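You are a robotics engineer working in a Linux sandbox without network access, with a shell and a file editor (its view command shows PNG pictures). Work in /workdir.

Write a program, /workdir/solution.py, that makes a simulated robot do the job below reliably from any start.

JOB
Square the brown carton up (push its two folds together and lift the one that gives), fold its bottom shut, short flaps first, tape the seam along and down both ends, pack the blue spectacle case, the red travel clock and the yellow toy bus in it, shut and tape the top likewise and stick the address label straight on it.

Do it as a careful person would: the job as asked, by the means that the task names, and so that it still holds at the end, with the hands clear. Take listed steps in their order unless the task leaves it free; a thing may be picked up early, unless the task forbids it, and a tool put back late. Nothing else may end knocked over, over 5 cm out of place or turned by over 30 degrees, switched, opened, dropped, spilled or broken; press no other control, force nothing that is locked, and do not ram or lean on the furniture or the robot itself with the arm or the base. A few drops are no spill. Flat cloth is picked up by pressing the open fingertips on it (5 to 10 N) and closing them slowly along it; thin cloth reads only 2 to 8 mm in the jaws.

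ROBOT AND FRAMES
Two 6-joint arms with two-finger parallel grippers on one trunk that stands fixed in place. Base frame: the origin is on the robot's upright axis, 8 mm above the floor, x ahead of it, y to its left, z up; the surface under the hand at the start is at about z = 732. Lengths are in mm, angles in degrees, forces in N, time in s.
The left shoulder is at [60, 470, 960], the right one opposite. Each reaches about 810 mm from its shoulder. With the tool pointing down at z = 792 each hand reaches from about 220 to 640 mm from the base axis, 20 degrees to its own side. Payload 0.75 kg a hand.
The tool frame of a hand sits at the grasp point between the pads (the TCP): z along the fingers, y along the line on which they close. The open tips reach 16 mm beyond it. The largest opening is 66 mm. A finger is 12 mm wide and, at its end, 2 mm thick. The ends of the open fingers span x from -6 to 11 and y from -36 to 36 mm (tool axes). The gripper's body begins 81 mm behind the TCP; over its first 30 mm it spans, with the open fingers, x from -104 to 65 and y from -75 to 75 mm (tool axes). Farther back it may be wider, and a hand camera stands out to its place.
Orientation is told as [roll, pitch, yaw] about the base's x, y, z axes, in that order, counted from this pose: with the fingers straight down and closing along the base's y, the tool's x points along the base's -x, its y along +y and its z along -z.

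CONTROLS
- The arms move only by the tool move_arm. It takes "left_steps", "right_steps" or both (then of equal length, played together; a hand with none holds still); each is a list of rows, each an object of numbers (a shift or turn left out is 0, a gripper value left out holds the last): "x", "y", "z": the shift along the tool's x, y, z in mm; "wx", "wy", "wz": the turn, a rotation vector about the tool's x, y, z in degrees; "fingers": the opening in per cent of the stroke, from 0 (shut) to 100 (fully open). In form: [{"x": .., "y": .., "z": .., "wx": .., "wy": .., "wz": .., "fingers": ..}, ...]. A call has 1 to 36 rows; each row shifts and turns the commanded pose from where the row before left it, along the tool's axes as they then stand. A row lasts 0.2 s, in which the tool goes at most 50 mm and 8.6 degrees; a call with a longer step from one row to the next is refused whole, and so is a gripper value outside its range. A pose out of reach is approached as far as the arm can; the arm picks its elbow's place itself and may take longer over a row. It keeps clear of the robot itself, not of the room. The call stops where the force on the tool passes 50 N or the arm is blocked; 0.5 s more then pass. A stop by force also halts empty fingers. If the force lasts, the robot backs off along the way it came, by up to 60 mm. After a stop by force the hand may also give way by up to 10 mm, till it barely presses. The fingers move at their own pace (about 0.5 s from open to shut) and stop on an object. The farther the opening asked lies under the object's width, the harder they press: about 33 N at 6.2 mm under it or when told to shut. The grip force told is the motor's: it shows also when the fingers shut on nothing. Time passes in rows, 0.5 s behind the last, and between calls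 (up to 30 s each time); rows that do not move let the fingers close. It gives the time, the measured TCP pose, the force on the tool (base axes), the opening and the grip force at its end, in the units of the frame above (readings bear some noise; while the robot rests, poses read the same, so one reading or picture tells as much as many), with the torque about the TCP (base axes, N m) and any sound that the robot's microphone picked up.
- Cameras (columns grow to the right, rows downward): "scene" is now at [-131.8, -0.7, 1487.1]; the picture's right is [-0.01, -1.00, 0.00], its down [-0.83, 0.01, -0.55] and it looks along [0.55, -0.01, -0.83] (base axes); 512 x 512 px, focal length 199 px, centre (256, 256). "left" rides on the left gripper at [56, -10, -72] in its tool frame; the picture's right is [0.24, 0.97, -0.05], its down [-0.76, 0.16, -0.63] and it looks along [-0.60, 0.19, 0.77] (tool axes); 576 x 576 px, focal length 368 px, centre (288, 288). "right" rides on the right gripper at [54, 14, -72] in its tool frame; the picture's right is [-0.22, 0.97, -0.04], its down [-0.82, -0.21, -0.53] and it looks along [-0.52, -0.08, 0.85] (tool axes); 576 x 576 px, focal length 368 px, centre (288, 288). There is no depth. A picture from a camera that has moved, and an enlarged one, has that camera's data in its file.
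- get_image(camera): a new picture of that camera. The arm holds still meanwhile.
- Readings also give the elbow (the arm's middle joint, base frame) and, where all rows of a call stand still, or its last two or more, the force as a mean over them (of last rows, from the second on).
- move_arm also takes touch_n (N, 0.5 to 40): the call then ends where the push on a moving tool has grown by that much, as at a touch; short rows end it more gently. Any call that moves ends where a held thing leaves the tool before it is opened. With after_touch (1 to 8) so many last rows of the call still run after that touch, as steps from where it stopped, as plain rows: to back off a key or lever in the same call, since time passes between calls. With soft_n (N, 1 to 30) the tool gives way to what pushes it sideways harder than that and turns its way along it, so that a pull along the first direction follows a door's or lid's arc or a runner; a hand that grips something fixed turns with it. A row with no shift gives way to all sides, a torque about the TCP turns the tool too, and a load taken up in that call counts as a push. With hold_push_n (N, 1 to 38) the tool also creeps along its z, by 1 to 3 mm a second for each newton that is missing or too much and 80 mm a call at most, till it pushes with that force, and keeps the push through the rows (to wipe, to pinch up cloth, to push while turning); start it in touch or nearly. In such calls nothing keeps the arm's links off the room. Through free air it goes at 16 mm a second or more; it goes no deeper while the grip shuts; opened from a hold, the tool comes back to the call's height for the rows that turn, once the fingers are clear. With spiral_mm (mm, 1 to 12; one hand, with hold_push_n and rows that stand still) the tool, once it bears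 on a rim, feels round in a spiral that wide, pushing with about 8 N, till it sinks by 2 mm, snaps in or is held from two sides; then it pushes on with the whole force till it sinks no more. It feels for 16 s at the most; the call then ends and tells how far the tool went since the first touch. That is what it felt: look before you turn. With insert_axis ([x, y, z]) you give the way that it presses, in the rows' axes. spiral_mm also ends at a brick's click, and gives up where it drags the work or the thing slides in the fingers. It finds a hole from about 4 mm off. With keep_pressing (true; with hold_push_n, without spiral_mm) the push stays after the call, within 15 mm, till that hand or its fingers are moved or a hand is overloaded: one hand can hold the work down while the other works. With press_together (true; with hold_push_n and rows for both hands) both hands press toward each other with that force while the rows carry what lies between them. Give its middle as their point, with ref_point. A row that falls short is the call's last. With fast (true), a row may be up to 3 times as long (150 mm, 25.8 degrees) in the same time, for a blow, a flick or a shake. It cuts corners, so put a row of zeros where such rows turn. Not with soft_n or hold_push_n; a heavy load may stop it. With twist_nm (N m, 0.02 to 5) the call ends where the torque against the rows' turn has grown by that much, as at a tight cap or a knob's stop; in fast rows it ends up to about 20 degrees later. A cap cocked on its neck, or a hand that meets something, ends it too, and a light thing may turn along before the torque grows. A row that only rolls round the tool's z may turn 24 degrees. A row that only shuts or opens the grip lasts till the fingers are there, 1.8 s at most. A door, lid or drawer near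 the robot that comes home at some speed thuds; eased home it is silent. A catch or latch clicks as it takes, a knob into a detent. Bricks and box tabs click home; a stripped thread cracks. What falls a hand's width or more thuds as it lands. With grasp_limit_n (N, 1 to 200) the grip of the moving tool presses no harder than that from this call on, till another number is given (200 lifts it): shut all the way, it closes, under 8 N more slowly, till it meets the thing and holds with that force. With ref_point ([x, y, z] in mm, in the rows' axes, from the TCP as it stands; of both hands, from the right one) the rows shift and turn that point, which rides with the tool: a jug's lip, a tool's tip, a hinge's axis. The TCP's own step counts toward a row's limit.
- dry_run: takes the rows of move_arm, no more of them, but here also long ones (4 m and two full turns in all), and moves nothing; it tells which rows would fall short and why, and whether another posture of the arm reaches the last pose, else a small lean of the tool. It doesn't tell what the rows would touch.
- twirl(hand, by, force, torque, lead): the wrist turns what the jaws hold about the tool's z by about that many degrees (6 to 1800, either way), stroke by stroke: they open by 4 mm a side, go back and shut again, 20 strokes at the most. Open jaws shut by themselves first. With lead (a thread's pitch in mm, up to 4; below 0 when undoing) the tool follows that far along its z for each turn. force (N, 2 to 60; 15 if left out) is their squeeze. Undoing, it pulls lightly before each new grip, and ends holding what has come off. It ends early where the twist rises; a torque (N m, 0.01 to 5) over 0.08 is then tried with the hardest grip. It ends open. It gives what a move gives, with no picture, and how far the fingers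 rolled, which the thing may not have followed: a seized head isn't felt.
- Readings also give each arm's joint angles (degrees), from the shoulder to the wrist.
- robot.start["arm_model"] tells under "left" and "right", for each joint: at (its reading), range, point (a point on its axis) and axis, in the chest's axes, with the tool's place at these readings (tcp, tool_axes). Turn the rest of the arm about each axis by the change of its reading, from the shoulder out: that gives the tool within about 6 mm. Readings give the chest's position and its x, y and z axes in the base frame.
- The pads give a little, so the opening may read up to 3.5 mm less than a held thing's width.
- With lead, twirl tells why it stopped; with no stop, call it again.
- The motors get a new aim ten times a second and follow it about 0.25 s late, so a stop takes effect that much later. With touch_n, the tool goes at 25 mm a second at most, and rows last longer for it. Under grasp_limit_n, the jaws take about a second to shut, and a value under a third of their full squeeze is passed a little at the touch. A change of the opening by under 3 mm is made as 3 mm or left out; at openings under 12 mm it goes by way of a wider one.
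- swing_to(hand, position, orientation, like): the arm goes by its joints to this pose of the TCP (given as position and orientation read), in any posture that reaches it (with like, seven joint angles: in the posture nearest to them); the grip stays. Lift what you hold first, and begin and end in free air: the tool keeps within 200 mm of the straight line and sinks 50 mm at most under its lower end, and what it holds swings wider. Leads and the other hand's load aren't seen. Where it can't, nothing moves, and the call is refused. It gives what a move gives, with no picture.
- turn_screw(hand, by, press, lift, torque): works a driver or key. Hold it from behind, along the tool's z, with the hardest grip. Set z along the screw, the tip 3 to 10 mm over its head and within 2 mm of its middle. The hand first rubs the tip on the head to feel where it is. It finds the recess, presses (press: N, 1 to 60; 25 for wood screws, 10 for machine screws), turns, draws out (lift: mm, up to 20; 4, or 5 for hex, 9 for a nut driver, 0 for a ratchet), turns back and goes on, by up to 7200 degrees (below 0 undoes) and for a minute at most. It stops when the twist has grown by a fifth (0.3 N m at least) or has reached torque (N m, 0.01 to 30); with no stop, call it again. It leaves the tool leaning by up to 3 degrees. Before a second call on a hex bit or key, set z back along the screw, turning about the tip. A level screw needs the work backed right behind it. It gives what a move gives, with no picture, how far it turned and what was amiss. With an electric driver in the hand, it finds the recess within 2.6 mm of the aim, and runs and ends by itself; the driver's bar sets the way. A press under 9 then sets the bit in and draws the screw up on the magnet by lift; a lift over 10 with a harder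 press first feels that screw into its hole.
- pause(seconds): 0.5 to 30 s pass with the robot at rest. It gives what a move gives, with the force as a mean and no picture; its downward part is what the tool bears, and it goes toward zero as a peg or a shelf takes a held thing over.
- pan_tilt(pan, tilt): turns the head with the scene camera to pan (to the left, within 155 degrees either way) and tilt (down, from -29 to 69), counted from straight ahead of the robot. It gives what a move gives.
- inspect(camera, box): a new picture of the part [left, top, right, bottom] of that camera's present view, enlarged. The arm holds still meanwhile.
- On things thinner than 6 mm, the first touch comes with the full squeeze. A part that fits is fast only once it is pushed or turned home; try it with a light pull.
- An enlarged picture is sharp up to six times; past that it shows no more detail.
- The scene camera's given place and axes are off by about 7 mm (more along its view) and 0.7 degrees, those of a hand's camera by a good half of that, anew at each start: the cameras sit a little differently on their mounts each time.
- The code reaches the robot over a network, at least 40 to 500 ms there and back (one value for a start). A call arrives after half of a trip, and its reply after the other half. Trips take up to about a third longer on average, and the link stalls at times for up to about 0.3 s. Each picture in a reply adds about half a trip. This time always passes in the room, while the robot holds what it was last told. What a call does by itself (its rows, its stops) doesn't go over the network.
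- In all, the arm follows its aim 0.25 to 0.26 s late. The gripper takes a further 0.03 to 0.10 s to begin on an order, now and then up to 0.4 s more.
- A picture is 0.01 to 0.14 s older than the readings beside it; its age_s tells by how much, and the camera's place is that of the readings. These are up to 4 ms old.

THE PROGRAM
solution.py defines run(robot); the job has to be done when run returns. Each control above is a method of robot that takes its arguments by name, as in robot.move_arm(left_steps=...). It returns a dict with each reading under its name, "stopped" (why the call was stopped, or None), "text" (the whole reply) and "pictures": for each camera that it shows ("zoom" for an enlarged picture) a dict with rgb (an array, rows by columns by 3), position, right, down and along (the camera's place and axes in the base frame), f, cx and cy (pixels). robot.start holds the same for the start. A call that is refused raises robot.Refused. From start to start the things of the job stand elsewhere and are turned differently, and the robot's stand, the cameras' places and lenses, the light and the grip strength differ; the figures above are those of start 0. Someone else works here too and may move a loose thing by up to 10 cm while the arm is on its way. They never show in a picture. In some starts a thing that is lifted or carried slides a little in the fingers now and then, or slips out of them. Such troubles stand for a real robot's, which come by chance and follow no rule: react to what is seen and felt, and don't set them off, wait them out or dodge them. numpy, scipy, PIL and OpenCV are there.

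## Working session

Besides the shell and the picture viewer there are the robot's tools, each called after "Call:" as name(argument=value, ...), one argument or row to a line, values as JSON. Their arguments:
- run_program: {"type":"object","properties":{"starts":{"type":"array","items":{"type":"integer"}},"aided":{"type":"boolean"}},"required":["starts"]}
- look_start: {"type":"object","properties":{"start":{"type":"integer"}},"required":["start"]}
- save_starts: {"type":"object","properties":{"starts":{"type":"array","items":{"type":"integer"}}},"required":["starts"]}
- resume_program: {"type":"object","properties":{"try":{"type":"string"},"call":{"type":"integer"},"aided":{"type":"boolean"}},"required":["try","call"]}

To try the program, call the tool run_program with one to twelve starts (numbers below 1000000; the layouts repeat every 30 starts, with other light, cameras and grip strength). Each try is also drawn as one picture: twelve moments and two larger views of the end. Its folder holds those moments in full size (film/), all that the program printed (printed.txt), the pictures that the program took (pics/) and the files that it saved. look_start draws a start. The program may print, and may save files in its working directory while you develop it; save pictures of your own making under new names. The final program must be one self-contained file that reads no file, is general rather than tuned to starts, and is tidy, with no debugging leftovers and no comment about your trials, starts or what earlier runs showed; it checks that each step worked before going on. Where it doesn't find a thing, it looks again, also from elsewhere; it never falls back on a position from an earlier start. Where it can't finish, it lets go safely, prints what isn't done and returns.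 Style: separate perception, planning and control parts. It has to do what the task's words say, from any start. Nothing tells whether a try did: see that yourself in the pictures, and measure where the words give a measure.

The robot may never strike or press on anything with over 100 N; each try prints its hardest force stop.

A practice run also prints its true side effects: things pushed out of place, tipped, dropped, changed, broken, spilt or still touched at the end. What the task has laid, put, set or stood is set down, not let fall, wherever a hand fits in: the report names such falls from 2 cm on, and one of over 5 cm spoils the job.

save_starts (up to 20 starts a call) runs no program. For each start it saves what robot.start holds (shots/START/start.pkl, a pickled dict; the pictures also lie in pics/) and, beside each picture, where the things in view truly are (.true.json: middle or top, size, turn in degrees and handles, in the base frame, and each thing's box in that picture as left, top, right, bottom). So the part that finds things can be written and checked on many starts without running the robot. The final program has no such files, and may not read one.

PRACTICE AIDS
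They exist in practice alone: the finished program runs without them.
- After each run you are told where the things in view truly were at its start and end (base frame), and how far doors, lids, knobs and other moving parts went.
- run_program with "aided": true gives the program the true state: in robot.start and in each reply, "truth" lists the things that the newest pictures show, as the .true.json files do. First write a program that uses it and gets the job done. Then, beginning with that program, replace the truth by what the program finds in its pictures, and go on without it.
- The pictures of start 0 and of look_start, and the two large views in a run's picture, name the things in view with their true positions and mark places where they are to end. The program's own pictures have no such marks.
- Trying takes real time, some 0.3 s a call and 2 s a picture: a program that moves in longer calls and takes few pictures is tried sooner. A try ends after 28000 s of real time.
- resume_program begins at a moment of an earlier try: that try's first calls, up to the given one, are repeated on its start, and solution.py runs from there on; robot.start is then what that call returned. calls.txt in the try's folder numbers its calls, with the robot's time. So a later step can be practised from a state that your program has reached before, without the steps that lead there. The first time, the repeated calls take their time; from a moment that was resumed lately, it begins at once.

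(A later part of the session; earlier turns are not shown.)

```bash
cd /workdir; cat src/c_picture.py src/d_match.py src/e_things.py
```

```text
# ======================================================================================
# Perception: pictures and calibration
# ======================================================================================

class Picture:
    """An image with its camera: x to the right, y down, z along the view."""

    def __init__(self, rgb, camera, focal, centre):
        self.rgb, self.camera, self.focal, self.centre = rgb, camera, focal, centre
        self.hidden = None

    @classmethod
    def from_reply(cls, data):
        axes = Rotation.from_matrix(np.column_stack([data['right'], data['down'], data['along']]))
        camera = Pose(np.asarray(data['position'], float), axes.as_matrix())
        return cls(np.ascontiguousarray(data['rgb']), camera, data['f'], vec(data['cx'], data['cy']) - 0.5)

    def corrected(self, error):
        camera = Pose(self.camera.p + error[:3], from_rotvec(error[3:6]) @ self.camera.R)
        return Picture(self.rgb, camera, self.focal, self.centre)

    def project(self, points):
        local = self.camera.local(points)
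        return self.centre + self.focal * local[..., :2] / np.maximum(local[..., 2:], 1.0)

    def on_level(self, pixels, height):
        """Where the rays through pixels meet a level plane."""
        flat = (np.asarray(pixels, float) - self.centre) / self.focal
        rays = np.concatenate([flat, np.ones_like(flat[..., :1])], -1) @ self.camera.R.T
        return self.camera.p + rays * (height - self.camera.p[2]) / rays[..., 2:]

    def scale(self, point):
        """Pixels per mm at a point."""
        return self.focal / self.camera.local(point)[2]

    def holds(self, pixels, border=2):
        limit = vec(*self.rgb.shape[1::-1]) - 1 - border
        return np.all((pixels >= border) & (pixels <= limit), -1)

    def cover(self, solids, grow=0):
        """The mask of what convex solids, each given by its corners, cover in the picture."""
        mask = np.zeros(self.rgb.shape[:2], np.uint8)
        for corners in solids:
            pixels = np.clip(self.project(corners), -1e4, 1e4)
            cv2.fillConvexPoly(mask, cv2.convexHull(np.round(pixels * 8).astype(np.int32)), 1, shift=3)
        return grown(mask, grow)


def grown(mask, pixels):
    """A mask widened, or for a negative number narrowed, by some pixels."""
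    size = 2 * int(round(abs(pixels))) + 1
    change = cv2.dilate if pixels > 0 else cv2.erode
    return change(mask.astype(np.uint8), cv2.getStructuringElement(cv2.MORPH_ELLIPSE, (size, size))) > 0


def sample(image, pixels):
    """An image's values at fractional pixels."""
    flat = np.asarray(pixels, np.float32).reshape(-1, 2)
    padded = np.resize(flat, (len(flat) // 4096 + 1, min(len(flat) + 1, 4096), 2))
    values = cv2.remap(np.asarray(image, np.float32), padded, None, cv2.INTER_LINEAR, borderMode=cv2.BORDER_REPLICATE)
    return values.reshape(-1, *image.shape[2:])[:len(flat)].reshape(np.shape(pixels)[:-1] + image.shape[2:])


def grid(*ranges):
    return np.stack(np.meshgrid(*ranges, indexing='ij'), -1).reshape(-1, len(ranges))


def steps(reach, step):
    """Values from -reach to reach."""
    count = int(round(reach / step))
    return np.arange(-count, count + 1) * float(step)


def finger_outline(picture, tool, width):
    """Points (tool axes) on the free outline of the fingertips, with their outward normals in the picture."""
    points, normals = [], []
    body = [tool.at(box_corners(*block)) for block in HAND_BLOCKS[:3]]
    for side in (1, -1):
        hull = finger_hull(width, side, 28)
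        pixels = picture.project(tool.at(hull))
        order = cv2.convexHull(pixels.astype(np.float32), returnPoints=False).ravel()
        others = picture.cover(body + [tool.at(finger_hull(width, -side, 65))], 2)
        for a, b in zip(order, np.roll(order, -1)):
            along = pixels[b] - pixels[a]
            if max(hull[a, 2], hull[b, 2]) < TIP[2] or norm(along) < 3:
                continue
            normal = unit((along[1], -along[0]))
            normal *= np.sign(normal @ (pixels[a] - pixels.mean(0)))
            for share in np.linspace(0, 1, int(norm(along) / 2) + 2)[1:-1]:
                pixel = pixels[a] + share * along
                if picture.holds(pixel, 20) and not sample(others, pixel + normal):
                    points.append(hull[a] + share * (hull[b] - hull[a]))
                    normals.append(normal)
    return np.array(points), np.array(normals)


def find_fingers(picture, tool, width, reach=28):
    """Match the outline of the dark fingers; gives its points, their pixels and normals, or None."""
    points, normals = finger_outline(picture, tool, width)
    if len(points) < 20:
        return None
    bright = cv2.GaussianBlur(picture.rgb.max(2).astype(np.float32), (0, 0), 0.7)
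    level = np.log(bright + 12)
    pixels = picture.project(tool.at(points))
    span = steps(reach * picture.scale(tool.p), 1)
    shifts = grid(span, span)
    moved = pixels + shifts[:, None]
    score = np.clip(sample(level, moved + 1.5 * normals) - sample(level, moved - 1.5 * normals), -0.4, 0.4).mean(1)
    if score.max() < 0.27:
        return None
    pixels = moved[score.argmax()]
    profile = sample(bright, pixels[:, None] + normals[:, None] * steps(2.5, 0.5)[:, None])
    inside, outside = profile[:, :3].mean(1), profile[:, -3:].mean(1)
    clear = outside > 1.5 * inside + 10
    dark_share = ((outside - profile.mean(1))[clear] / (outside - inside)[clear]).clip(0, 1)
    pixels = pixels[clear] + normals[clear] * (5.5 * (dark_share - 0.5))[:, None]
    return (points[clear], pixels, normals[clear]) if clear.sum() >= 14 else None


class Calibration:
    """The errors of the scene camera's mounting and of the joints' zeros, and the table's height.

    They are fitted to the fingertips as seen in pictures and to touches on the table."""

    SPREAD = np.concatenate([[7, 7, 7, 0.7, 0.7, 0.7], [1, 0.7, 0.7, 2, 2, 2] * 2])

    def __init__(self):
        self.errors = np.zeros(18)
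        self.table = 738.0      # a rough guess till the first touch
        self.sightings, self.touches = [], []

    @property
    def camera(self):
        return self.errors[:6]

    def joints(self, side, errors=None):
        errors = self.errors if errors is None else errors
        return errors[6:12] if side == 'left' else errors[12:18]

    def see_fingers(self, picture, side, q, width):
        tool = Kinematics(side).forward(q + self.joints(side))
        found = find_fingers(picture.corrected(self.camera), tool, width)
        if found is not None:
            self.sightings.append((Picture(None, picture.camera, picture.focal, picture.centre), side, q, *found))
        return found is not None

    def _tip_heights(self, errors):
        heights = []
        for side, q in self.touches:
            tool = Kinematics(side).forward(q + self.joints(side, errors))
            heights.append(tool.at(np.vstack([finger_hull(0, s, 20) for s in (1, -1)]))[:, 2].min())
        return np.array(heights)

    def _misfit(self, errors):
        parts = [errors / self.SPREAD * 0.5]
        for picture, side, q, points, pixels, normals in self.sightings:
            tool = Kinematics(side).forward(q + self.joints(side, errors))
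            off = ((picture.corrected(errors).project(tool.at(points)) - pixels) * normals).sum(1)
            parts.append(off / picture.scale(tool.p) * np.sqrt(8 / len(off)))
        if self.touches:
            heights = self._tip_heights(errors)
            parts.append(heights - heights.mean())
        return np.concatenate(parts)

    def solve(self):
        self.errors = least_squares(self._misfit, self.errors, loss='soft_l1', f_scale=0.7, x_scale=self.SPREAD).x
        if self.touches:
            self.table = float(np.median(self._tip_heights(self.errors)))


# ======================================================================================
# Perception: matching drawn edges to a picture
# ======================================================================================

class Lines(namedtuple('Lines', 'points along')):
    """Short pieces of edges in space: their middles, and their directions times their lengths."""

    @classmethod
    def between(cls, starts, ends, spacing):
        starts, spans = np.asarray(starts, float), np.asarray(ends, float) - starts
        counts = np.maximum(np.round(np.linalg.norm(spans, axis=1) / spacing), 1).astype(int)
        edge = np.repeat(np.arange(len(counts)), counts)
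        index = np.arange(len(edge)) - np.repeat(np.cumsum(counts) - counts, counts)
        along = spans[edge] / counts[edge, None]
        return cls(starts[edge] + (index[:, None] + 0.5) * along, along)

    @classmethod
    def joined(cls, parts):
        return cls(*map(np.vstack, zip(*parts)))

    def where(self, keep):
        return Lines(self.points[keep], self.along[keep])


def silhouettes(picture, solids, spacing):
    """The outlines of convex solids, of which each hides those after it."""
    parts, nearer = [], []
    for corners in solids:
        pixels = picture.project(corners)
        order = cv2.convexHull(pixels.astype(np.float32), returnPoints=False).ravel()
        lines = Lines.between(corners[order], corners[np.roll(order, -1)], spacing)
        for ring in nearer:
            side, offset = np.roll(ring, -1, 0) - ring, picture.project(lines.points)[:, None] - ring
            cross = side[:, 0] * offset[..., 1] - side[:, 1] * offset[..., 0]
            lines = lines.where((cross > 0).any(1) & (cross < 0).any(1))
        parts.append(lines)
        nearer.append(pixels[order])
    return Lines.joined(parts)


class Edges:
    """How well a picture shows an edge, for each pixel and each of eight directions, at three blurs."""

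    BLURS = (5.0, 2.2, 0.8)     # mm
    CHANCE = 0.2                # what plain surfaces score

    def __init__(self, picture, near):
        self.picture, self.scale = picture, picture.scale(near)
        level = np.log(cv2.GaussianBlur(picture.rgb.astype(np.float32), (0, 0), 0.9) + 30)
        grey = level.mean(2, keepdims=True)
        level = grey + 1.6 * (level - grey)
        gx, gy = (cv2.Scharr(level, -1, *order) / 32 for order in ((1, 0), (0, 1)))
        xx, xy, yy = (gx * gx).mean(2), (gx * gy).mean(2), (gy * gy).mean(2)
        change = [np.sqrt(np.maximum(cos(a) ** 2 * xx + sin(2 * a) * xy + sin(a) ** 2 * yy, 0))
                  for a in np.arange(8) * 22.5]
        across = [np.maximum(change[(k + 4) % 8] - change[k], 0).astype(np.float32) for k in range(8)]
        self.strength = [value / (value + 0.03) for value in across]
        self.unseen = np.zeros(grey.shape[:2], bool)
        self.unseen[[0, -1]] = self.unseen[:, [0, -1]] = True
        self._maps = {}
        self.ignore(picture.hidden)

    def ignore(self, mask):
        self.unseen |= mask
        self._maps.clear()

    def _map(self, level):
        if level not in self._maps:
            blur = max(self.BLURS[level] * self.scale, 0.5)
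            disc = cv2.getStructuringElement(cv2.MORPH_ELLIPSE, (2 * int(0.8 * blur) + 1,) * 2)
            maps = []
            for value in self.strength:
                value = cv2.GaussianBlur(np.where(self.unseen, np.float32(0), value), (0, 0), min(blur, 1.0))
                value = cv2.GaussianBlur(cv2.dilate(value, disc), (0, 0), 0.7 * blur) if level < 2 else value
                maps.append(np.where(self.unseen, np.float32(0), value - self.CHANCE))
            self._maps[level] = np.vstack(maps)
        return self._maps[level]

    def read(self, lines, level, shifts=None):
        """Each piece's score (for each shift in space, if any are given) and its length as seen, in mm."""
        pixels = self.picture.project(lines.points)
        along = self.picture.project(lines.points + lines.along) - pixels
        direction = np.round(np.arctan2(along[:, 1], along[:, 0]) * 8 / np.pi) % 8
        if shifts is not None:
            pixels = self.picture.project(lines.points + shifts[:, None])
        rows, columns = self.unseen.shape
        pixels = np.clip(pixels, 0, (columns - 1, rows - 1))
        pixels[..., 1] += rows * direction
        return sample(self._map(level), pixels), np.linalg.norm(along, axis=1) / self.scale

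    def total(self, lines, level, shifts=None):
        values, lengths = self.read(lines, level, shifts)
        return values @ lengths

    def mean(self, lines, level, shifts=None):
        values, lengths = self.read(lines, level, shifts)
        return values @ lengths / max(lengths.sum(), 1.0)

    def quality(self, lines):
        """The mean score of the pieces that are in view, and their length."""
        pixels = self.picture.project(lines.points)
        values, lengths = self.read(lines.where(sample(self.unseen, pixels) < 0.5), 1)
        return float(values @ lengths / max(lengths.sum(), 1.0)), float(lengths.sum())


def climb(score, start, strides, levels=(0, 1, 2)):
    """Raise score(values, level) by ever shorter strides, on ever sharper edges."""
    values = np.array(start, float)
    for level in levels:
        best = score(values, level)
        for share in ((1.0, 0.5), (0.5, 0.25), (0.25, 0.1))[level]:
            for _ in range(8):
                before = best
                for move in np.diag(share * np.asarray(strides, float))[np.nonzero(strides)]:
                    for trial in (values + move, values - move):
                        value = score(trial, level)
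                        if value > best:
                            best, values = value, trial
                            break
                if best == before:
                    break
    return values, best


def distinct(found, apart, count):
    """The best few of some (score, *values) that differ from each other."""
    chosen = []
    for _, *values in sorted(found, reverse=True):
        if len(chosen) < count and all(np.abs(np.subtract(values, other)).max() > apart for other in chosen):
            chosen.append(values)
    return chosen


class Colours:
    """Soft masks of some colours, judged against the surroundings of a point."""

    def __init__(self, picture, near):
        level = np.log(cv2.GaussianBlur(picture.rgb.astype(np.float32), (0, 0), 1.0) + 12)
        red, warm = level[..., 0] - level[..., 1], level[..., 0] - level[..., 2]
        bright = level.max(2)
        brightest = cv2.dilate(bright, np.ones((int(44 * picture.scale(near)) | 1,) * 2, np.uint8))
        table = picture.cover([area(near + (50, 0, 0), 150, 150, 150)])
        self.red = np.clip((red - np.median(red[table]) - 0.15) / 0.35, 0, 1)
        self.yellowness = level[..., 1] - level[..., 2]
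        self.blue = np.clip((-warm - 0.05) / 0.3, 0, 1)
        self.dark = np.clip((brightest - bright - 0.2) / 0.4, 0, 1)
        self.warm = np.clip(warm / 0.2, 0, 1) * (1 - self.dark)
        self.pale = np.clip(2 - 2.5 * np.abs(warm) / max(np.median(warm[table]), 0.5), 0, 1) * (1 - self.dark)


# ======================================================================================
# Perception: the rigid things on the table
# ======================================================================================

def rounded_block(low, high, radius):
    octant = np.array([unit(v) for v in itertools.product((0, 1), repeat=3) if any(v)])
    signs = box_corners((-1, -1, -1), (1, 1, 1))
    inner = box_corners(np.add(low, radius), np.subtract(high, radius))
    return (inner[:, None] + radius * signs[:, None] * octant).reshape(-1, 3)


def drum(x, y, radius, *heights):
    turn = np.arange(0, 360, 15)
    return np.vstack([np.column_stack([x + radius * cos(turn), y + radius * sin(turn), 0 * turn + z]) for z in heights])


class Kind:
    """What a thing looks like: convex solids in its own frame (origin on the table), and coloured spots."""

    def __init__(self, name, solids, spots, yaws, least, varies=False):
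        self.name, self.solids, self.yaws, self.least, self.varies = name, solids, yaws, least, varies
        self.spots = {colour: np.array(points, float) for colour, points in spots.items()}
        self.low, self.high = np.vstack(solids).min(0) * (1, 1, 0), np.vstack(solids).max(0)
        self.spacing = float(np.clip(norm(self.high - self.low) / 22, 5, 30))


CASE = Kind('spectacle case', [rounded_block((-76, -27.4, 0), (76, 27.4, 36), 14)],
            {'blue': grid((-55, -20, 20, 55), (-14, 14), (34,))}, np.arange(-90, 90, 10), 0.75, varies=True)
CLOCK = Kind('travel clock', [drum(0, 0, 23.5, 26), rounded_block((-27.3, -27.3, 0), (27.3, 27.3, 26), 5)],
             {'pale': drum(0, 0, 14, 26)[::4], 'red': grid((-23, 23), (-23, 23), (24,))},
             np.arange(-45, 45, 15), 0.7, varies=True)
BUS = Kind('toy bus', [drum(x, 9, 9, 17, 21) @ rot_x(90).T for x in (-30, 30)]
           + [rounded_block((-50, -18.5, 6), (50, 18.5, 40), 4)],
           {'dark': grid((-33, -27, 27, 33), (-20,), (9,)), 'warm': grid((-35, 0, 35), (-9, 9), (40,))},
           np.arange(-180, 180, 10), 0.8, varies=True)
ROLLER = vec(293, -30, 31)
ROLLER_RADIUS = 13.0
GUN_GRIP = vec(105, 0, 29)
GUN_FRAME = box_corners((120, -45, 0), (300, 10, 58))
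GUN = Kind('tape gun', [drum(184, 29, 38, 56), drum(184, 29, 53.5, 6, 55), drum(*ROLLER[:2], 12.5, 56),
                        rounded_block((0, -13, 11), (127, 13, 47), 6)],
           {'red': [(x, 0, 40) for x in (20, 60, 100)] + drum(184, 29, 25, 56)[::5].tolist()},
           np.arange(-180, 180, 6), 0.75)
LABEL_LENGTH, LABEL_WIDTH, FEEDER_HEIGHT = 114.0, 76.0, 75.0
LABEL = Kind('address label', [grid((-57, 57), (-38, 38), (FEEDER_HEIGHT,))],
             {'pale': grid((-50, -10, 15, 50), (-32, 32), (FEEDER_HEIGHT,)),
              'dark': grid((0, 40, 66), (-47, 47), (FEEDER_HEIGHT,))}, np.arange(-80, 81, 8), 0.9)
LEAFLET = Kind('leaflet', [np.array([(x, y, z) for x, z in ((0, 3), (124, 265)) for y in (-210, 210)], float)],
               {'pale': [(124 * t, y, 265 * t) for t in (0.1, 0.35, 0.6) for y in (-190, 0, 190)]},
               np.arange(-40, 41, 4), 0.7)
TABLE = Kind('table', [grid((-350, 350), (-625, 625), (0,))], {}, np.arange(-24, 25, 1), 0.08)


class Thing(namedtuple('Thing', 'kind pose stretch score')):
    """A thing as found: where it lies, and how much longer, wider and higher it is than its kind."""

    def solids(self):
        return [self.pose.at(solid * self.stretch) for solid in self.kind.solids]

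    def lines(self, picture):
        return silhouettes(picture, self.solids(), self.kind.spacing)

    @property
    def size(self):
        return (self.kind.high - self.kind.low) * self.stretch

    @property
    def box(self):
        return Box(self.pose, self.kind.low * self.stretch, self.kind.high * self.stretch)

    def boxes(self):
        if self.kind is not GUN:
            return [self.box]
        return [Box(self.pose, solid.min(0) * (1, 1, 0), solid.max(0)) for solid in GUN.solids[1:] + [GUN_FRAME]]

    @property
    def middle(self):
        return self.box.corners().mean(0)

    def turns(self):
        """An item in each of the frames in which it has the same shape."""
        return [self._replace(pose=self.pose @ upright(0, 0, 0, turn))
                for turn in range(0, 360, 90 if self.kind is CLOCK else 180)]


class Finder:
    """Looks for things in one picture."""

    def __init__(self, picture, near):
        self.picture, self.near = picture, near
        self.edges, self.colours = Edges(picture, near), Colours(picture, near)

    def ignore(self, solids):
        self.edges.ignore(self.picture.cover(solids, 2))

    def tint(self, thing, shifts=np.zeros((1, 3))):
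        shares = []
        for colour, spots in thing.kind.spots.items():
            pixels = self.picture.project(thing.pose.at(spots * thing.stretch) + shifts[:, None])
            seen = sample(self.edges.unseen, pixels) < 0.5
            values = sample(getattr(self.colours, colour), pixels) * seen
            shares.append(values.sum(-1) / np.maximum(seen.sum(-1), 0.6 * len(spots)))
        return np.prod(shares, 0) ** (1 / len(shares)) if shares else np.zeros(len(shifts))

    def score(self, thing, level):
        return float(self.edges.mean(thing.lines(self.picture), level) + 0.7 * self.tint(thing)[0])

    def candidates(self, kind, places, count):
        """The likeliest (x, y, yaw) for a thing whose middle lies at one of some places."""
        found = []
        for yaw in kind.yaws:
            origin = places.mean(0) - rot_z(yaw) @ ((kind.low + kind.high) / 2 * (1, 1, 0))
            thing, shifts = Thing(kind, upright(*origin, yaw), np.ones(3), 0), places - places.mean(0)
            tint = self.tint(thing, shifts)
            shifts, tint = shifts[tint >= 0.6 * tint.max()], tint[tint >= 0.6 * tint.max()]
            scores = self.edges.mean(thing.lines(self.picture), 0, shifts) + 0.7 * tint
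            found += [(scores[k], *(origin + shifts[k])[:2], yaw) for k in np.argsort(-scores)[:6]]
        return distinct(found, 15, count)

    def find(self, kind, places, count=3):
        """The best match for a kind of thing about some places on a level, or None."""
        def build(v, score=0.0):
            return Thing(kind, upright(v[0], v[1], places[0, 2], v[2]), vec(v[3], v[3], v[4]), score)

        def judge(v, level):
            return self.score(build(v), level) - 3 * ((v[3] - 1) ** 2 + (v[4] - 1) ** 2)

        turn = 0.5 * (kind.yaws[1] - kind.yaws[0])
        strides = (4, 4, turn, 0.05 * kind.varies, 0.08 * kind.varies)
        fits = [climb(judge, (*start, 1, 1), strides) for start in self.candidates(kind, places, count)]
        values, score = max(fits, key=lambda fit: fit[1])
        return build(values, score) if score >= kind.least else None


def area(middle, reach_x, reach_y, step):
    return grid(steps(reach_x, step), steps(reach_y, step), (0,)) + middle
```

```bash
cd /workdir; cat src/f_carton.py src/g_scene.py src/h_plan.py
```

```text
# ======================================================================================
# Perception: the carton
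# ======================================================================================

LENGTH, WIDTH, DEPTH, FLAP, BOARD = 210.0, 140.0, 101.0, 70.0, 3.5
FRONT, RIGHT, BACK, LEFT = range(4)
HALF_WALLS = [vec(LENGTH / 2, 0, DEPTH / 2), vec(WIDTH / 2, 0, DEPTH / 2 - BOARD)] * 2
END, SIDE = LENGTH / 2 + BOARD, WIDTH / 2 + BOARD
TAPE_WIDTH = 48.0
FLAT = 2.0      # the angle at the folds of a flat carton


class Carton(namedtuple('Carton', 'base lying corner flaps under')):
    """The carton's place and shape.

    `base` is on the table with x along the long walls, from left to right: under the left fold while
    the carton lies, else under its middle. `corner` is the angle between the front and the left wall.
    `flaps` tells how far inward each flap at the free end is bent, `under` the same for the other end."""

    @classmethod
    def flat(cls, base):
        return cls(base, True, FLAT, np.zeros(4), 0.0)

    @classmethod
    def standing(cls, base, under, flaps=0.0):
        return cls(base, False, 90.0, np.zeros(4) + flaps, under)

    @property
    def across(self):
        return vec(cos(self.corner), sin(self.corner), 0)

    @property
    def tube(self):
        """The frame in the middle of the walls: y toward the back wall, z toward the free end."""
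        if self.lying:
            fold = self.base @ Pose(BOARD * UP, rot_x(90))
            return Pose(fold.at(LENGTH / 2 * EX + WIDTH / 2 * self.across), fold.R)
        return self.base.shifted((DEPTH / 2 + (BOARD if self.under else FLAP)) * UP)

    @property
    def rim(self):
        """The frame between the hinges of the long flaps at the free end."""
        return self.tube @ upright(0, 0, DEPTH / 2, 0)

    def wall(self, k):
        """The frame in the middle of a wall's inner face: y inward, z toward the free end."""
        is_long = k in (FRONT, BACK)
        wall = upright(*(-WIDTH / 2 * self.across), 0) if is_long else upright(LENGTH / 2, 0, 0, self.corner)
        return self.tube @ upright(0, 0, 0, 180 * (k in (BACK, LEFT))) @ wall

    def hinge(self, k):
        return self.wall(k) @ upright(0, 0, HALF_WALLS[k][2], 0)

    def panels(self):
        """For each wall: itself, its free flap and its other flap."""
        panels = []
        for k, (angle, half) in enumerate(zip(self.flaps, HALF_WALLS)):
            wall, side = self.wall(k), half[0] - 3
            panels += [Box(wall, -half - BOARD * EY, half),
                       Box(wall @ Pose(half * UP, rot_x(-angle)), vec(-side, -BOARD, 0), vec(side, 0, FLAP)),
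                       Box(wall @ Pose(-half * UP, rot_x(self.under)), vec(-side, -BOARD, -FLAP), vec(side, 0, 0))]
        return panels

    def solids(self):
        return [panel.corners() for panel in self.panels()]

    @property
    def box(self):
        corners = self.base.local(np.vstack(self.solids()))
        return Box(self.base, corners.min(0), corners.max(0))

    @property
    def middle(self):
        return self.tube.p

    def outline(self):
        """Points along the edges of the board."""
        return self.base.at(carton_outline(self.lying, round(self.corner), tuple(np.round(self.flaps)), self.under))

    @property
    def shut(self):
        return self.flaps.min() > 85

    def lines(self, picture, spacing=14):
        """The edges that the camera can see: of the board or, on a shut carton, of its outline and the tape."""
        panels = self.panels()
        if self.shut:
            tape = self.rim.at(box_corners((-END, -TAPE_WIDTH / 2, BOARD), (END, TAPE_WIDTH / 2, BOARD)))
            return Lines.joined([silhouettes(picture, [solid], spacing) for solid in (tape, np.vstack(self.solids()))])
        sides, top, bottom = [(0, 1), (2, 3), (4, 5), (6, 7)], [(1, 5), (3, 7)], [(0, 4), (2, 6)]
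        pairs = itertools.cycle((sides[:3] + top + bottom, sides + top, sides + bottom))
        ends = np.vstack([panel.corners()[np.array(pair)] for panel, pair in zip(panels, pairs)])
        lines = Lines.between(ends[:, 0], ends[:, 1], spacing)
        return lines.where(~Blocks(panels).hide(picture.camera.p, lines.points))

    def changed(self, values):
        """The carton shifted in x and y, turned, sheared and with its flaps bent by so much."""
        base = Pose(self.base.p + (*values[:2], 0), rot_z(values[2]) @ self.base.R)
        return self._replace(base=base, corner=self.corner + values[3], flaps=self.flaps + values[4:])


@functools.lru_cache(maxsize=None)
def carton_outline(*shape):
    points = np.vstack([edge_points(solid, 40) for solid in Carton(upright(0, 0, 0, 0), *shape).solids()])
    return points[np.unique(np.round(points / 12), axis=0, return_index=True)[1]]


def match_carton(edges, guess, reach, turn, shear, bend):
    """The carton that best matches a picture, within so much of a guess."""
    def judge(values, level):
        return edges.total(guess.changed(values).lines(edges.picture), level)

    shifts, found = area(np.zeros(3), reach, reach, 7), []
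    for yaw, corner in grid(steps(turn, 4), steps(shear, 5)):
        lines = guess.changed(vec(0, 0, yaw, corner, 0, 0, 0, 0)).lines(edges.picture, 28)
        scores = edges.total(lines, 0, shifts)
        found += [(scores[k], *shifts[k, :2], yaw, corner) for k in np.argsort(-scores)[:3]]
    fits = []
    for start in distinct(found, 11, 3):
        values = vec(*start, 0, 0, 0, 0)
        for move in np.eye(8)[4:]:
            values = max(values + np.outer(steps(bend, 5), move), key=lambda trial: judge(trial, 0))
        fits.append(climb(judge, values, (4, 4, 2, 3 * (shear > 0), *[4 * (bend > 0)] * 4)))
    return guess.changed(max(fits, key=lambda fit: fit[1])[0])


# ======================================================================================
# Perception: the whole scene
# ======================================================================================

ITEMS = (CASE, BUS, CLOCK)


class Scene:
    """Where everything was last seen. `view(point, reach)` takes a picture."""

    def __init__(self, calibration, view):
        self.calibration, self.view = calibration, view
        self.things, self.carton, self.feeder = {}, None, None
        self.taken = set()

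    @property
    def table(self):
        return self.calibration.table

    def edge_distance(self, points):
        """How far inside the table's edges each point lies."""
        return (TABLE.high - np.abs(self.things[TABLE].pose.local(points)))[..., :2].min(-1)

    def places(self, middle, reach, step):
        places = area(vec(*middle[:2], self.table), reach, reach, step)
        return places[self.edge_distance(places) > 10]

    def fixtures(self):
        """Boxes round all that has to stay where it is, but for the gun."""
        leaflet = self.things[LEAFLET].pose
        board = Box(leaflet @ Pose(np.zeros(3), rot_y(25)), vec(-3, -213, -60), vec(150, 213, 296))
        label = Box(self.feeder.pose, vec(-58, -38, FEEDER_HEIGHT - 8), vec(0, 38, FEEDER_HEIGHT))
        return [board, self.feeder, label, ROBOT_PLATE]

    def boxes(self, but=()):
        loose = [self.things[kind] for kind in (GUN, *ITEMS) if kind not in self.taken and kind not in but]
        return self.fixtures() + [box for thing in loose for box in thing.boxes()]

    def top(self, lowered=0.0):
        return Box(upright(0, 0, self.table - lowered, 0), vec(-2e3, -2e3, -500), vec(2e3, 2e3, 0))

    def survey(self):
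        """Find everything on the table; gives the name of the first thing that is not found, or None."""
        def spot(x, y):
            return vec(x, y, self.table)

        def find(finder, kind, places):
            self.things[kind] = thing = finder.find(kind, places)
            if thing and kind is LABEL:
                self.feeder = Box(thing.pose, vec(-36, -60, 0), vec(86, 60, FEEDER_HEIGHT))
            if thing and kind is not TABLE:
                for each in (whole, left, right):
                    each.ignore(thing.solids() + [self.feeder.corners()] if kind is LABEL else thing.solids())
            return thing

        whole, left, right = (Finder(self.view(point, reach), point) for point, reach in
                              ((spot(450, -200), 780), (spot(420, 100), 380), (spot(420, -420), 460)))
        if not find(whole, LEAFLET, area(spot(660, -320), 200, 340, 8)):
            return LEAFLET.name
        if not find(whole, TABLE, area(spot(580, -220), 130, 200, 8)):
            return TABLE.name
        for finder, kind in ((left, LABEL), (left, CASE), (left, CLOCK), (left, BUS), (right, GUN)):
            if not find(finder, kind, self.places(finder.near, 400, 6)):
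                return kind.name
        self.carton = match_carton(right.edges, Carton.flat(upright(*spot(380, -120), -90)), 250, 60, 0, 0)
        return None if right.edges.quality(self.carton.lines(right.picture))[0] > 0.15 else 'carton'

    def look_for(self, kind, reach=130):
        """Find a thing again within some mm of where it was."""
        old = self.things[kind]
        finder = Finder(self.view(old.middle, reach + 0.4 * old.size[0]), old.middle)
        finder.ignore(self.carton.solids())
        thing = finder.find(kind, self.places(old.middle, reach, 5))
        if thing:
            alike = {CLOCK: 90, CASE: 180, BUS: 180}.get(kind, 360)
            yaw = old.pose.yaw + wrap(thing.pose.yaw - old.pose.yaw, alike)
            self.things[kind] = thing = thing._replace(pose=upright(*thing.pose.p, yaw))
        return thing

    def look_at_gun(self, guess):
        """The pose of the gun in the hand, where it can turn about the jaws and slide between them."""
        def build(v):
            turned = guess @ Pose(GUN_GRIP + v[:3], from_rotvec(v[3:])) @ upright(*-GUN_GRIP, 0)
            return Thing(GUN, turned, np.ones(3), 0)

        def judge(v, level):
            return finder.score(build(v), level) - ((v / (60, 30, 60, 25, 400, 25)) ** 2).sum()

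        middle = guess.at((200, 0, 30))
        finder = Finder(self.view(middle, 230), middle)
        start = max((vec(0, 0, 0, 0, turn, 0) for turn in steps(48, 2)), key=lambda v: judge(v, 0))
        values, score = climb(judge, start, (4, 3, 4, 3, 3, 2))
        log('gun', f1(values), round(score, 2), finder.edges.quality(build(values).lines(finder.picture)))
        return build(values).pose if score > 0.7 else None

    def look_at_carton(self, guess, shear=10, bend=0):
        """Find the carton near a guess, else farther from it."""
        for reach, turn, enough in ((119, 32, 0.2), (252, 64, 0.16)):
            picture = self.view(guess.middle, 160 + reach)
            edges = Edges(picture, guess.middle)
            carton = match_carton(edges, guess, reach, turn, shear, bend)
            quality, length = edges.quality(carton.lines(picture))
            if quality > enough and length > 450:
                self.carton = carton
                return carton
        return None

    def _colours_in(self, frame, spots):
        """The colours in a new picture of the carton, and the pixels of some spots in one of its frames."""
        picture = self.view(self.carton.middle, 180)
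        return Colours(picture, self.carton.middle), picture.project(frame.at(spots))

    def seam_is_taped(self):
        """Whether the tape's yellow stands out from the board all along the seam."""
        colours, pixels = self._colours_in(self.carton.rim, grid(steps(96, 6), (-46, -10, 10, 46), (BOARD,)))
        across = sample(colours.yellowness, pixels).reshape(-1, 4)
        log('tape', f0(100 * (across[:, 1:3].max(1) - across[:, ::3].min(1))))
        return (across[:, 1:3].max(1) - across[:, ::3].min(1)).min() > 0.18

    def is_packed(self, kind):
        """Whether an item's colour shows inside the open carton."""
        colours, pixels = self._colours_in(self.carton.base, grid(steps(100, 3), steps(66, 3), (50,)))
        yellowness = sample(colours.yellowness, pixels)
        shown = {CASE: sample(colours.blue, pixels) > 0.3, CLOCK: sample(colours.red, pixels) > 0.9,
                 BUS: yellowness > np.median(yellowness) + 0.45}
        log('packed', [int(v.sum()) for v in shown.values()])
        return shown[kind].sum() > 40

    def look_at_label(self, guess):
        """The label on the carton's top, or None."""
        finder = Finder(self.view(guess.p, 180), guess.p)
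        kind = Kind(LABEL.name, [LABEL.solids[0] * (1, 1, 0)], {'pale': LABEL.spots['pale'] * (1, 1, 0)},
                    guess.yaw + steps(40, 8), 0.7)
        label = finder.find(kind, area(guess.p, 60, 60, 5))
        log('label', label and (f1(guess.local(label.pose.p)), round(label.pose.yaw - guess.yaw, 1), round(label.score, 2)))
        return label


# ======================================================================================
# Planning: room for an arm
# ======================================================================================

def around(*ranges):
    """All combinations of some values, each range given with its best value first; the best come first."""
    ranks = grid(*[np.arange(len(values)) for values in ranges])
    order = np.argsort(((ranks / np.maximum(ranks.max(0), 2)) ** 2).sum(1), kind='stable')
    return [tuple(values[k] for values, k in zip(ranges, rank)) for rank in ranks[order]]


def either_way(reach, step):
    return sorted(steps(reach, step), key=abs)


class Choice(namedtuple('Choice', 'option slack')):
    """An option with its slack: 1 or more is ample, at 0 or less it will not do and the choice is false."""

    def __bool__(self):
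        return bool(self.slack > 0)


def best_of(options, slack):
    """The first option with ample slack. The more fair ones have been seen, the less will do."""
    best, fair = Choice(None, 0.0), 0
    for option in options:
        choice = Choice(option, slack(option))
        best = max(best, choice, key=lambda each: each.slack)
        if best.slack * (1 + fair / 4) >= 1:
            break
        fair += bool(choice)
    return best


def least(slacks):
    """Make one slack of those that a generator yields, ending at the first that will not do."""
    def slack(option):
        lowest = 1.0
        for value in slacks(option):
            lowest = min(lowest, float(value))
            if lowest <= 0:
                break
        return lowest
    return slack


class Room:
    """What one arm, with its hand and its load, has to keep clear of."""

    BERTH = 30.0

    def __init__(self, side, boxes, width=WIDEST, load=NO_LOAD):
        self.arm, self.blocks = Kinematics(side), Blocks(boxes)
        self.hand = np.vstack([hand_points(round(width))] + [edge_points(box.corners(), 35) for box in load.boxes])

    def gaps(self, q):
        tool, joints, _ = self.arm.chain(q)
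        ends = link_box(joints[2], joints[3], 32).corners()
        forearm = np.linspace(ends[::2], ends[1::2], 8).reshape(-1, 3)
        return self.blocks.gaps(np.vstack([tool.at(self.hand), forearm]))

    def slack(self, way, gap=12.0):
        """1 or more where a way is well within reach and clear by the gap, 0 or less where it is not at all."""
        angles = [self.arm.inverse(goal.pose) for goal in as_goals(way)]
        slack = min(map(self.arm.margin, angles)) / 12
        if slack <= 0 or np.abs(np.diff(angles, axis=0)).max(initial=0) > 170:
            return 0.0
        return min(slack, min(self.gaps(q).min() for q in angles) / gap)

    def choose(self, options, gap=12.0):
        """The best of some ways."""
        return best_of(options, lambda way: self.slack(way, gap))

    def _raised(self, q, shift):
        raised = self.arm.inverse(self.arm.forward(q).shifted(shift), q)
        raised[2] = max(raised[2], CRANK + 20)
        return raised if self.arm.margin(raised) > 0 and np.abs(raised - q).max() < 60 else vec(*raised[:3], *q[3:])

    def _detours(self, start, goal):
        yield []
        for lift in (50, 100, 170, 250):
            first, last = self._raised(start, lift * UP), self._raised(goal, lift * UP)
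            yield from ([last], [first], [first, last])
        chance = np.random.default_rng(0)
        for _ in range(150):
            first, middle, last = (self._raised(q, chance.uniform((-spread, -spread, 0), (spread, spread, 2 * spread)))
                                   for q, spread in ((start, 60), ((start + goal) / 2, 170), (goal, 60)))
            yield [first, middle, last]

    def _spaced(self, corners):
        path = []
        for a, b in zip(corners, corners[1:]):
            poses = [self.arm.forward(q) for q in np.linspace(a, b, 5)]
            rows = max(np.max(np.divide(p.gap(n), (32, 6.4))) for p, n in zip(poses, poses[1:])) * 4
            path += list(np.linspace(a, b, int(max(rows, np.abs(b - a).max() / 12)) + 2)[1:])
        return path

    def route(self, start, pose):
        """Poses that lead from some joint angles to a pose, giving all things a berth."""
        goal = self.arm.inverse(pose)
        ends = [(self.arm.forward(q).p, self.gaps(q)) for q in (start, goal)]

        def is_clear(q, slope):
            here = self.arm.forward(q).p
            needed = np.min([gaps - 5 + slope * norm(here - end) for end, gaps in ends], 0)
            return (self.gaps(q) >= np.minimum(needed, self.BERTH)).all()

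        for slope in (0.25, 0.0):
            for detour in self._detours(start, goal):
                path = self._spaced([start, *detour, goal])
                if all(is_clear(q, slope) for q in path):
                    return [self.arm.forward(q) for q in path]
        raise Trouble(f'there is no free way for the {self.arm.side} hand')


def choose_ways(ways, boxes, width=WIDEST):
    """For each hand the best of the ways that ways(side) yields."""
    chosen, slack = {}, 1.0
    for side in SIDES:
        choice = Room(side, boxes, width).choose(ways(side))
        if not choice:
            return choice
        chosen[side], slack = choice.option, min(slack, choice.slack)
    return Choice(chosen, slack)
```

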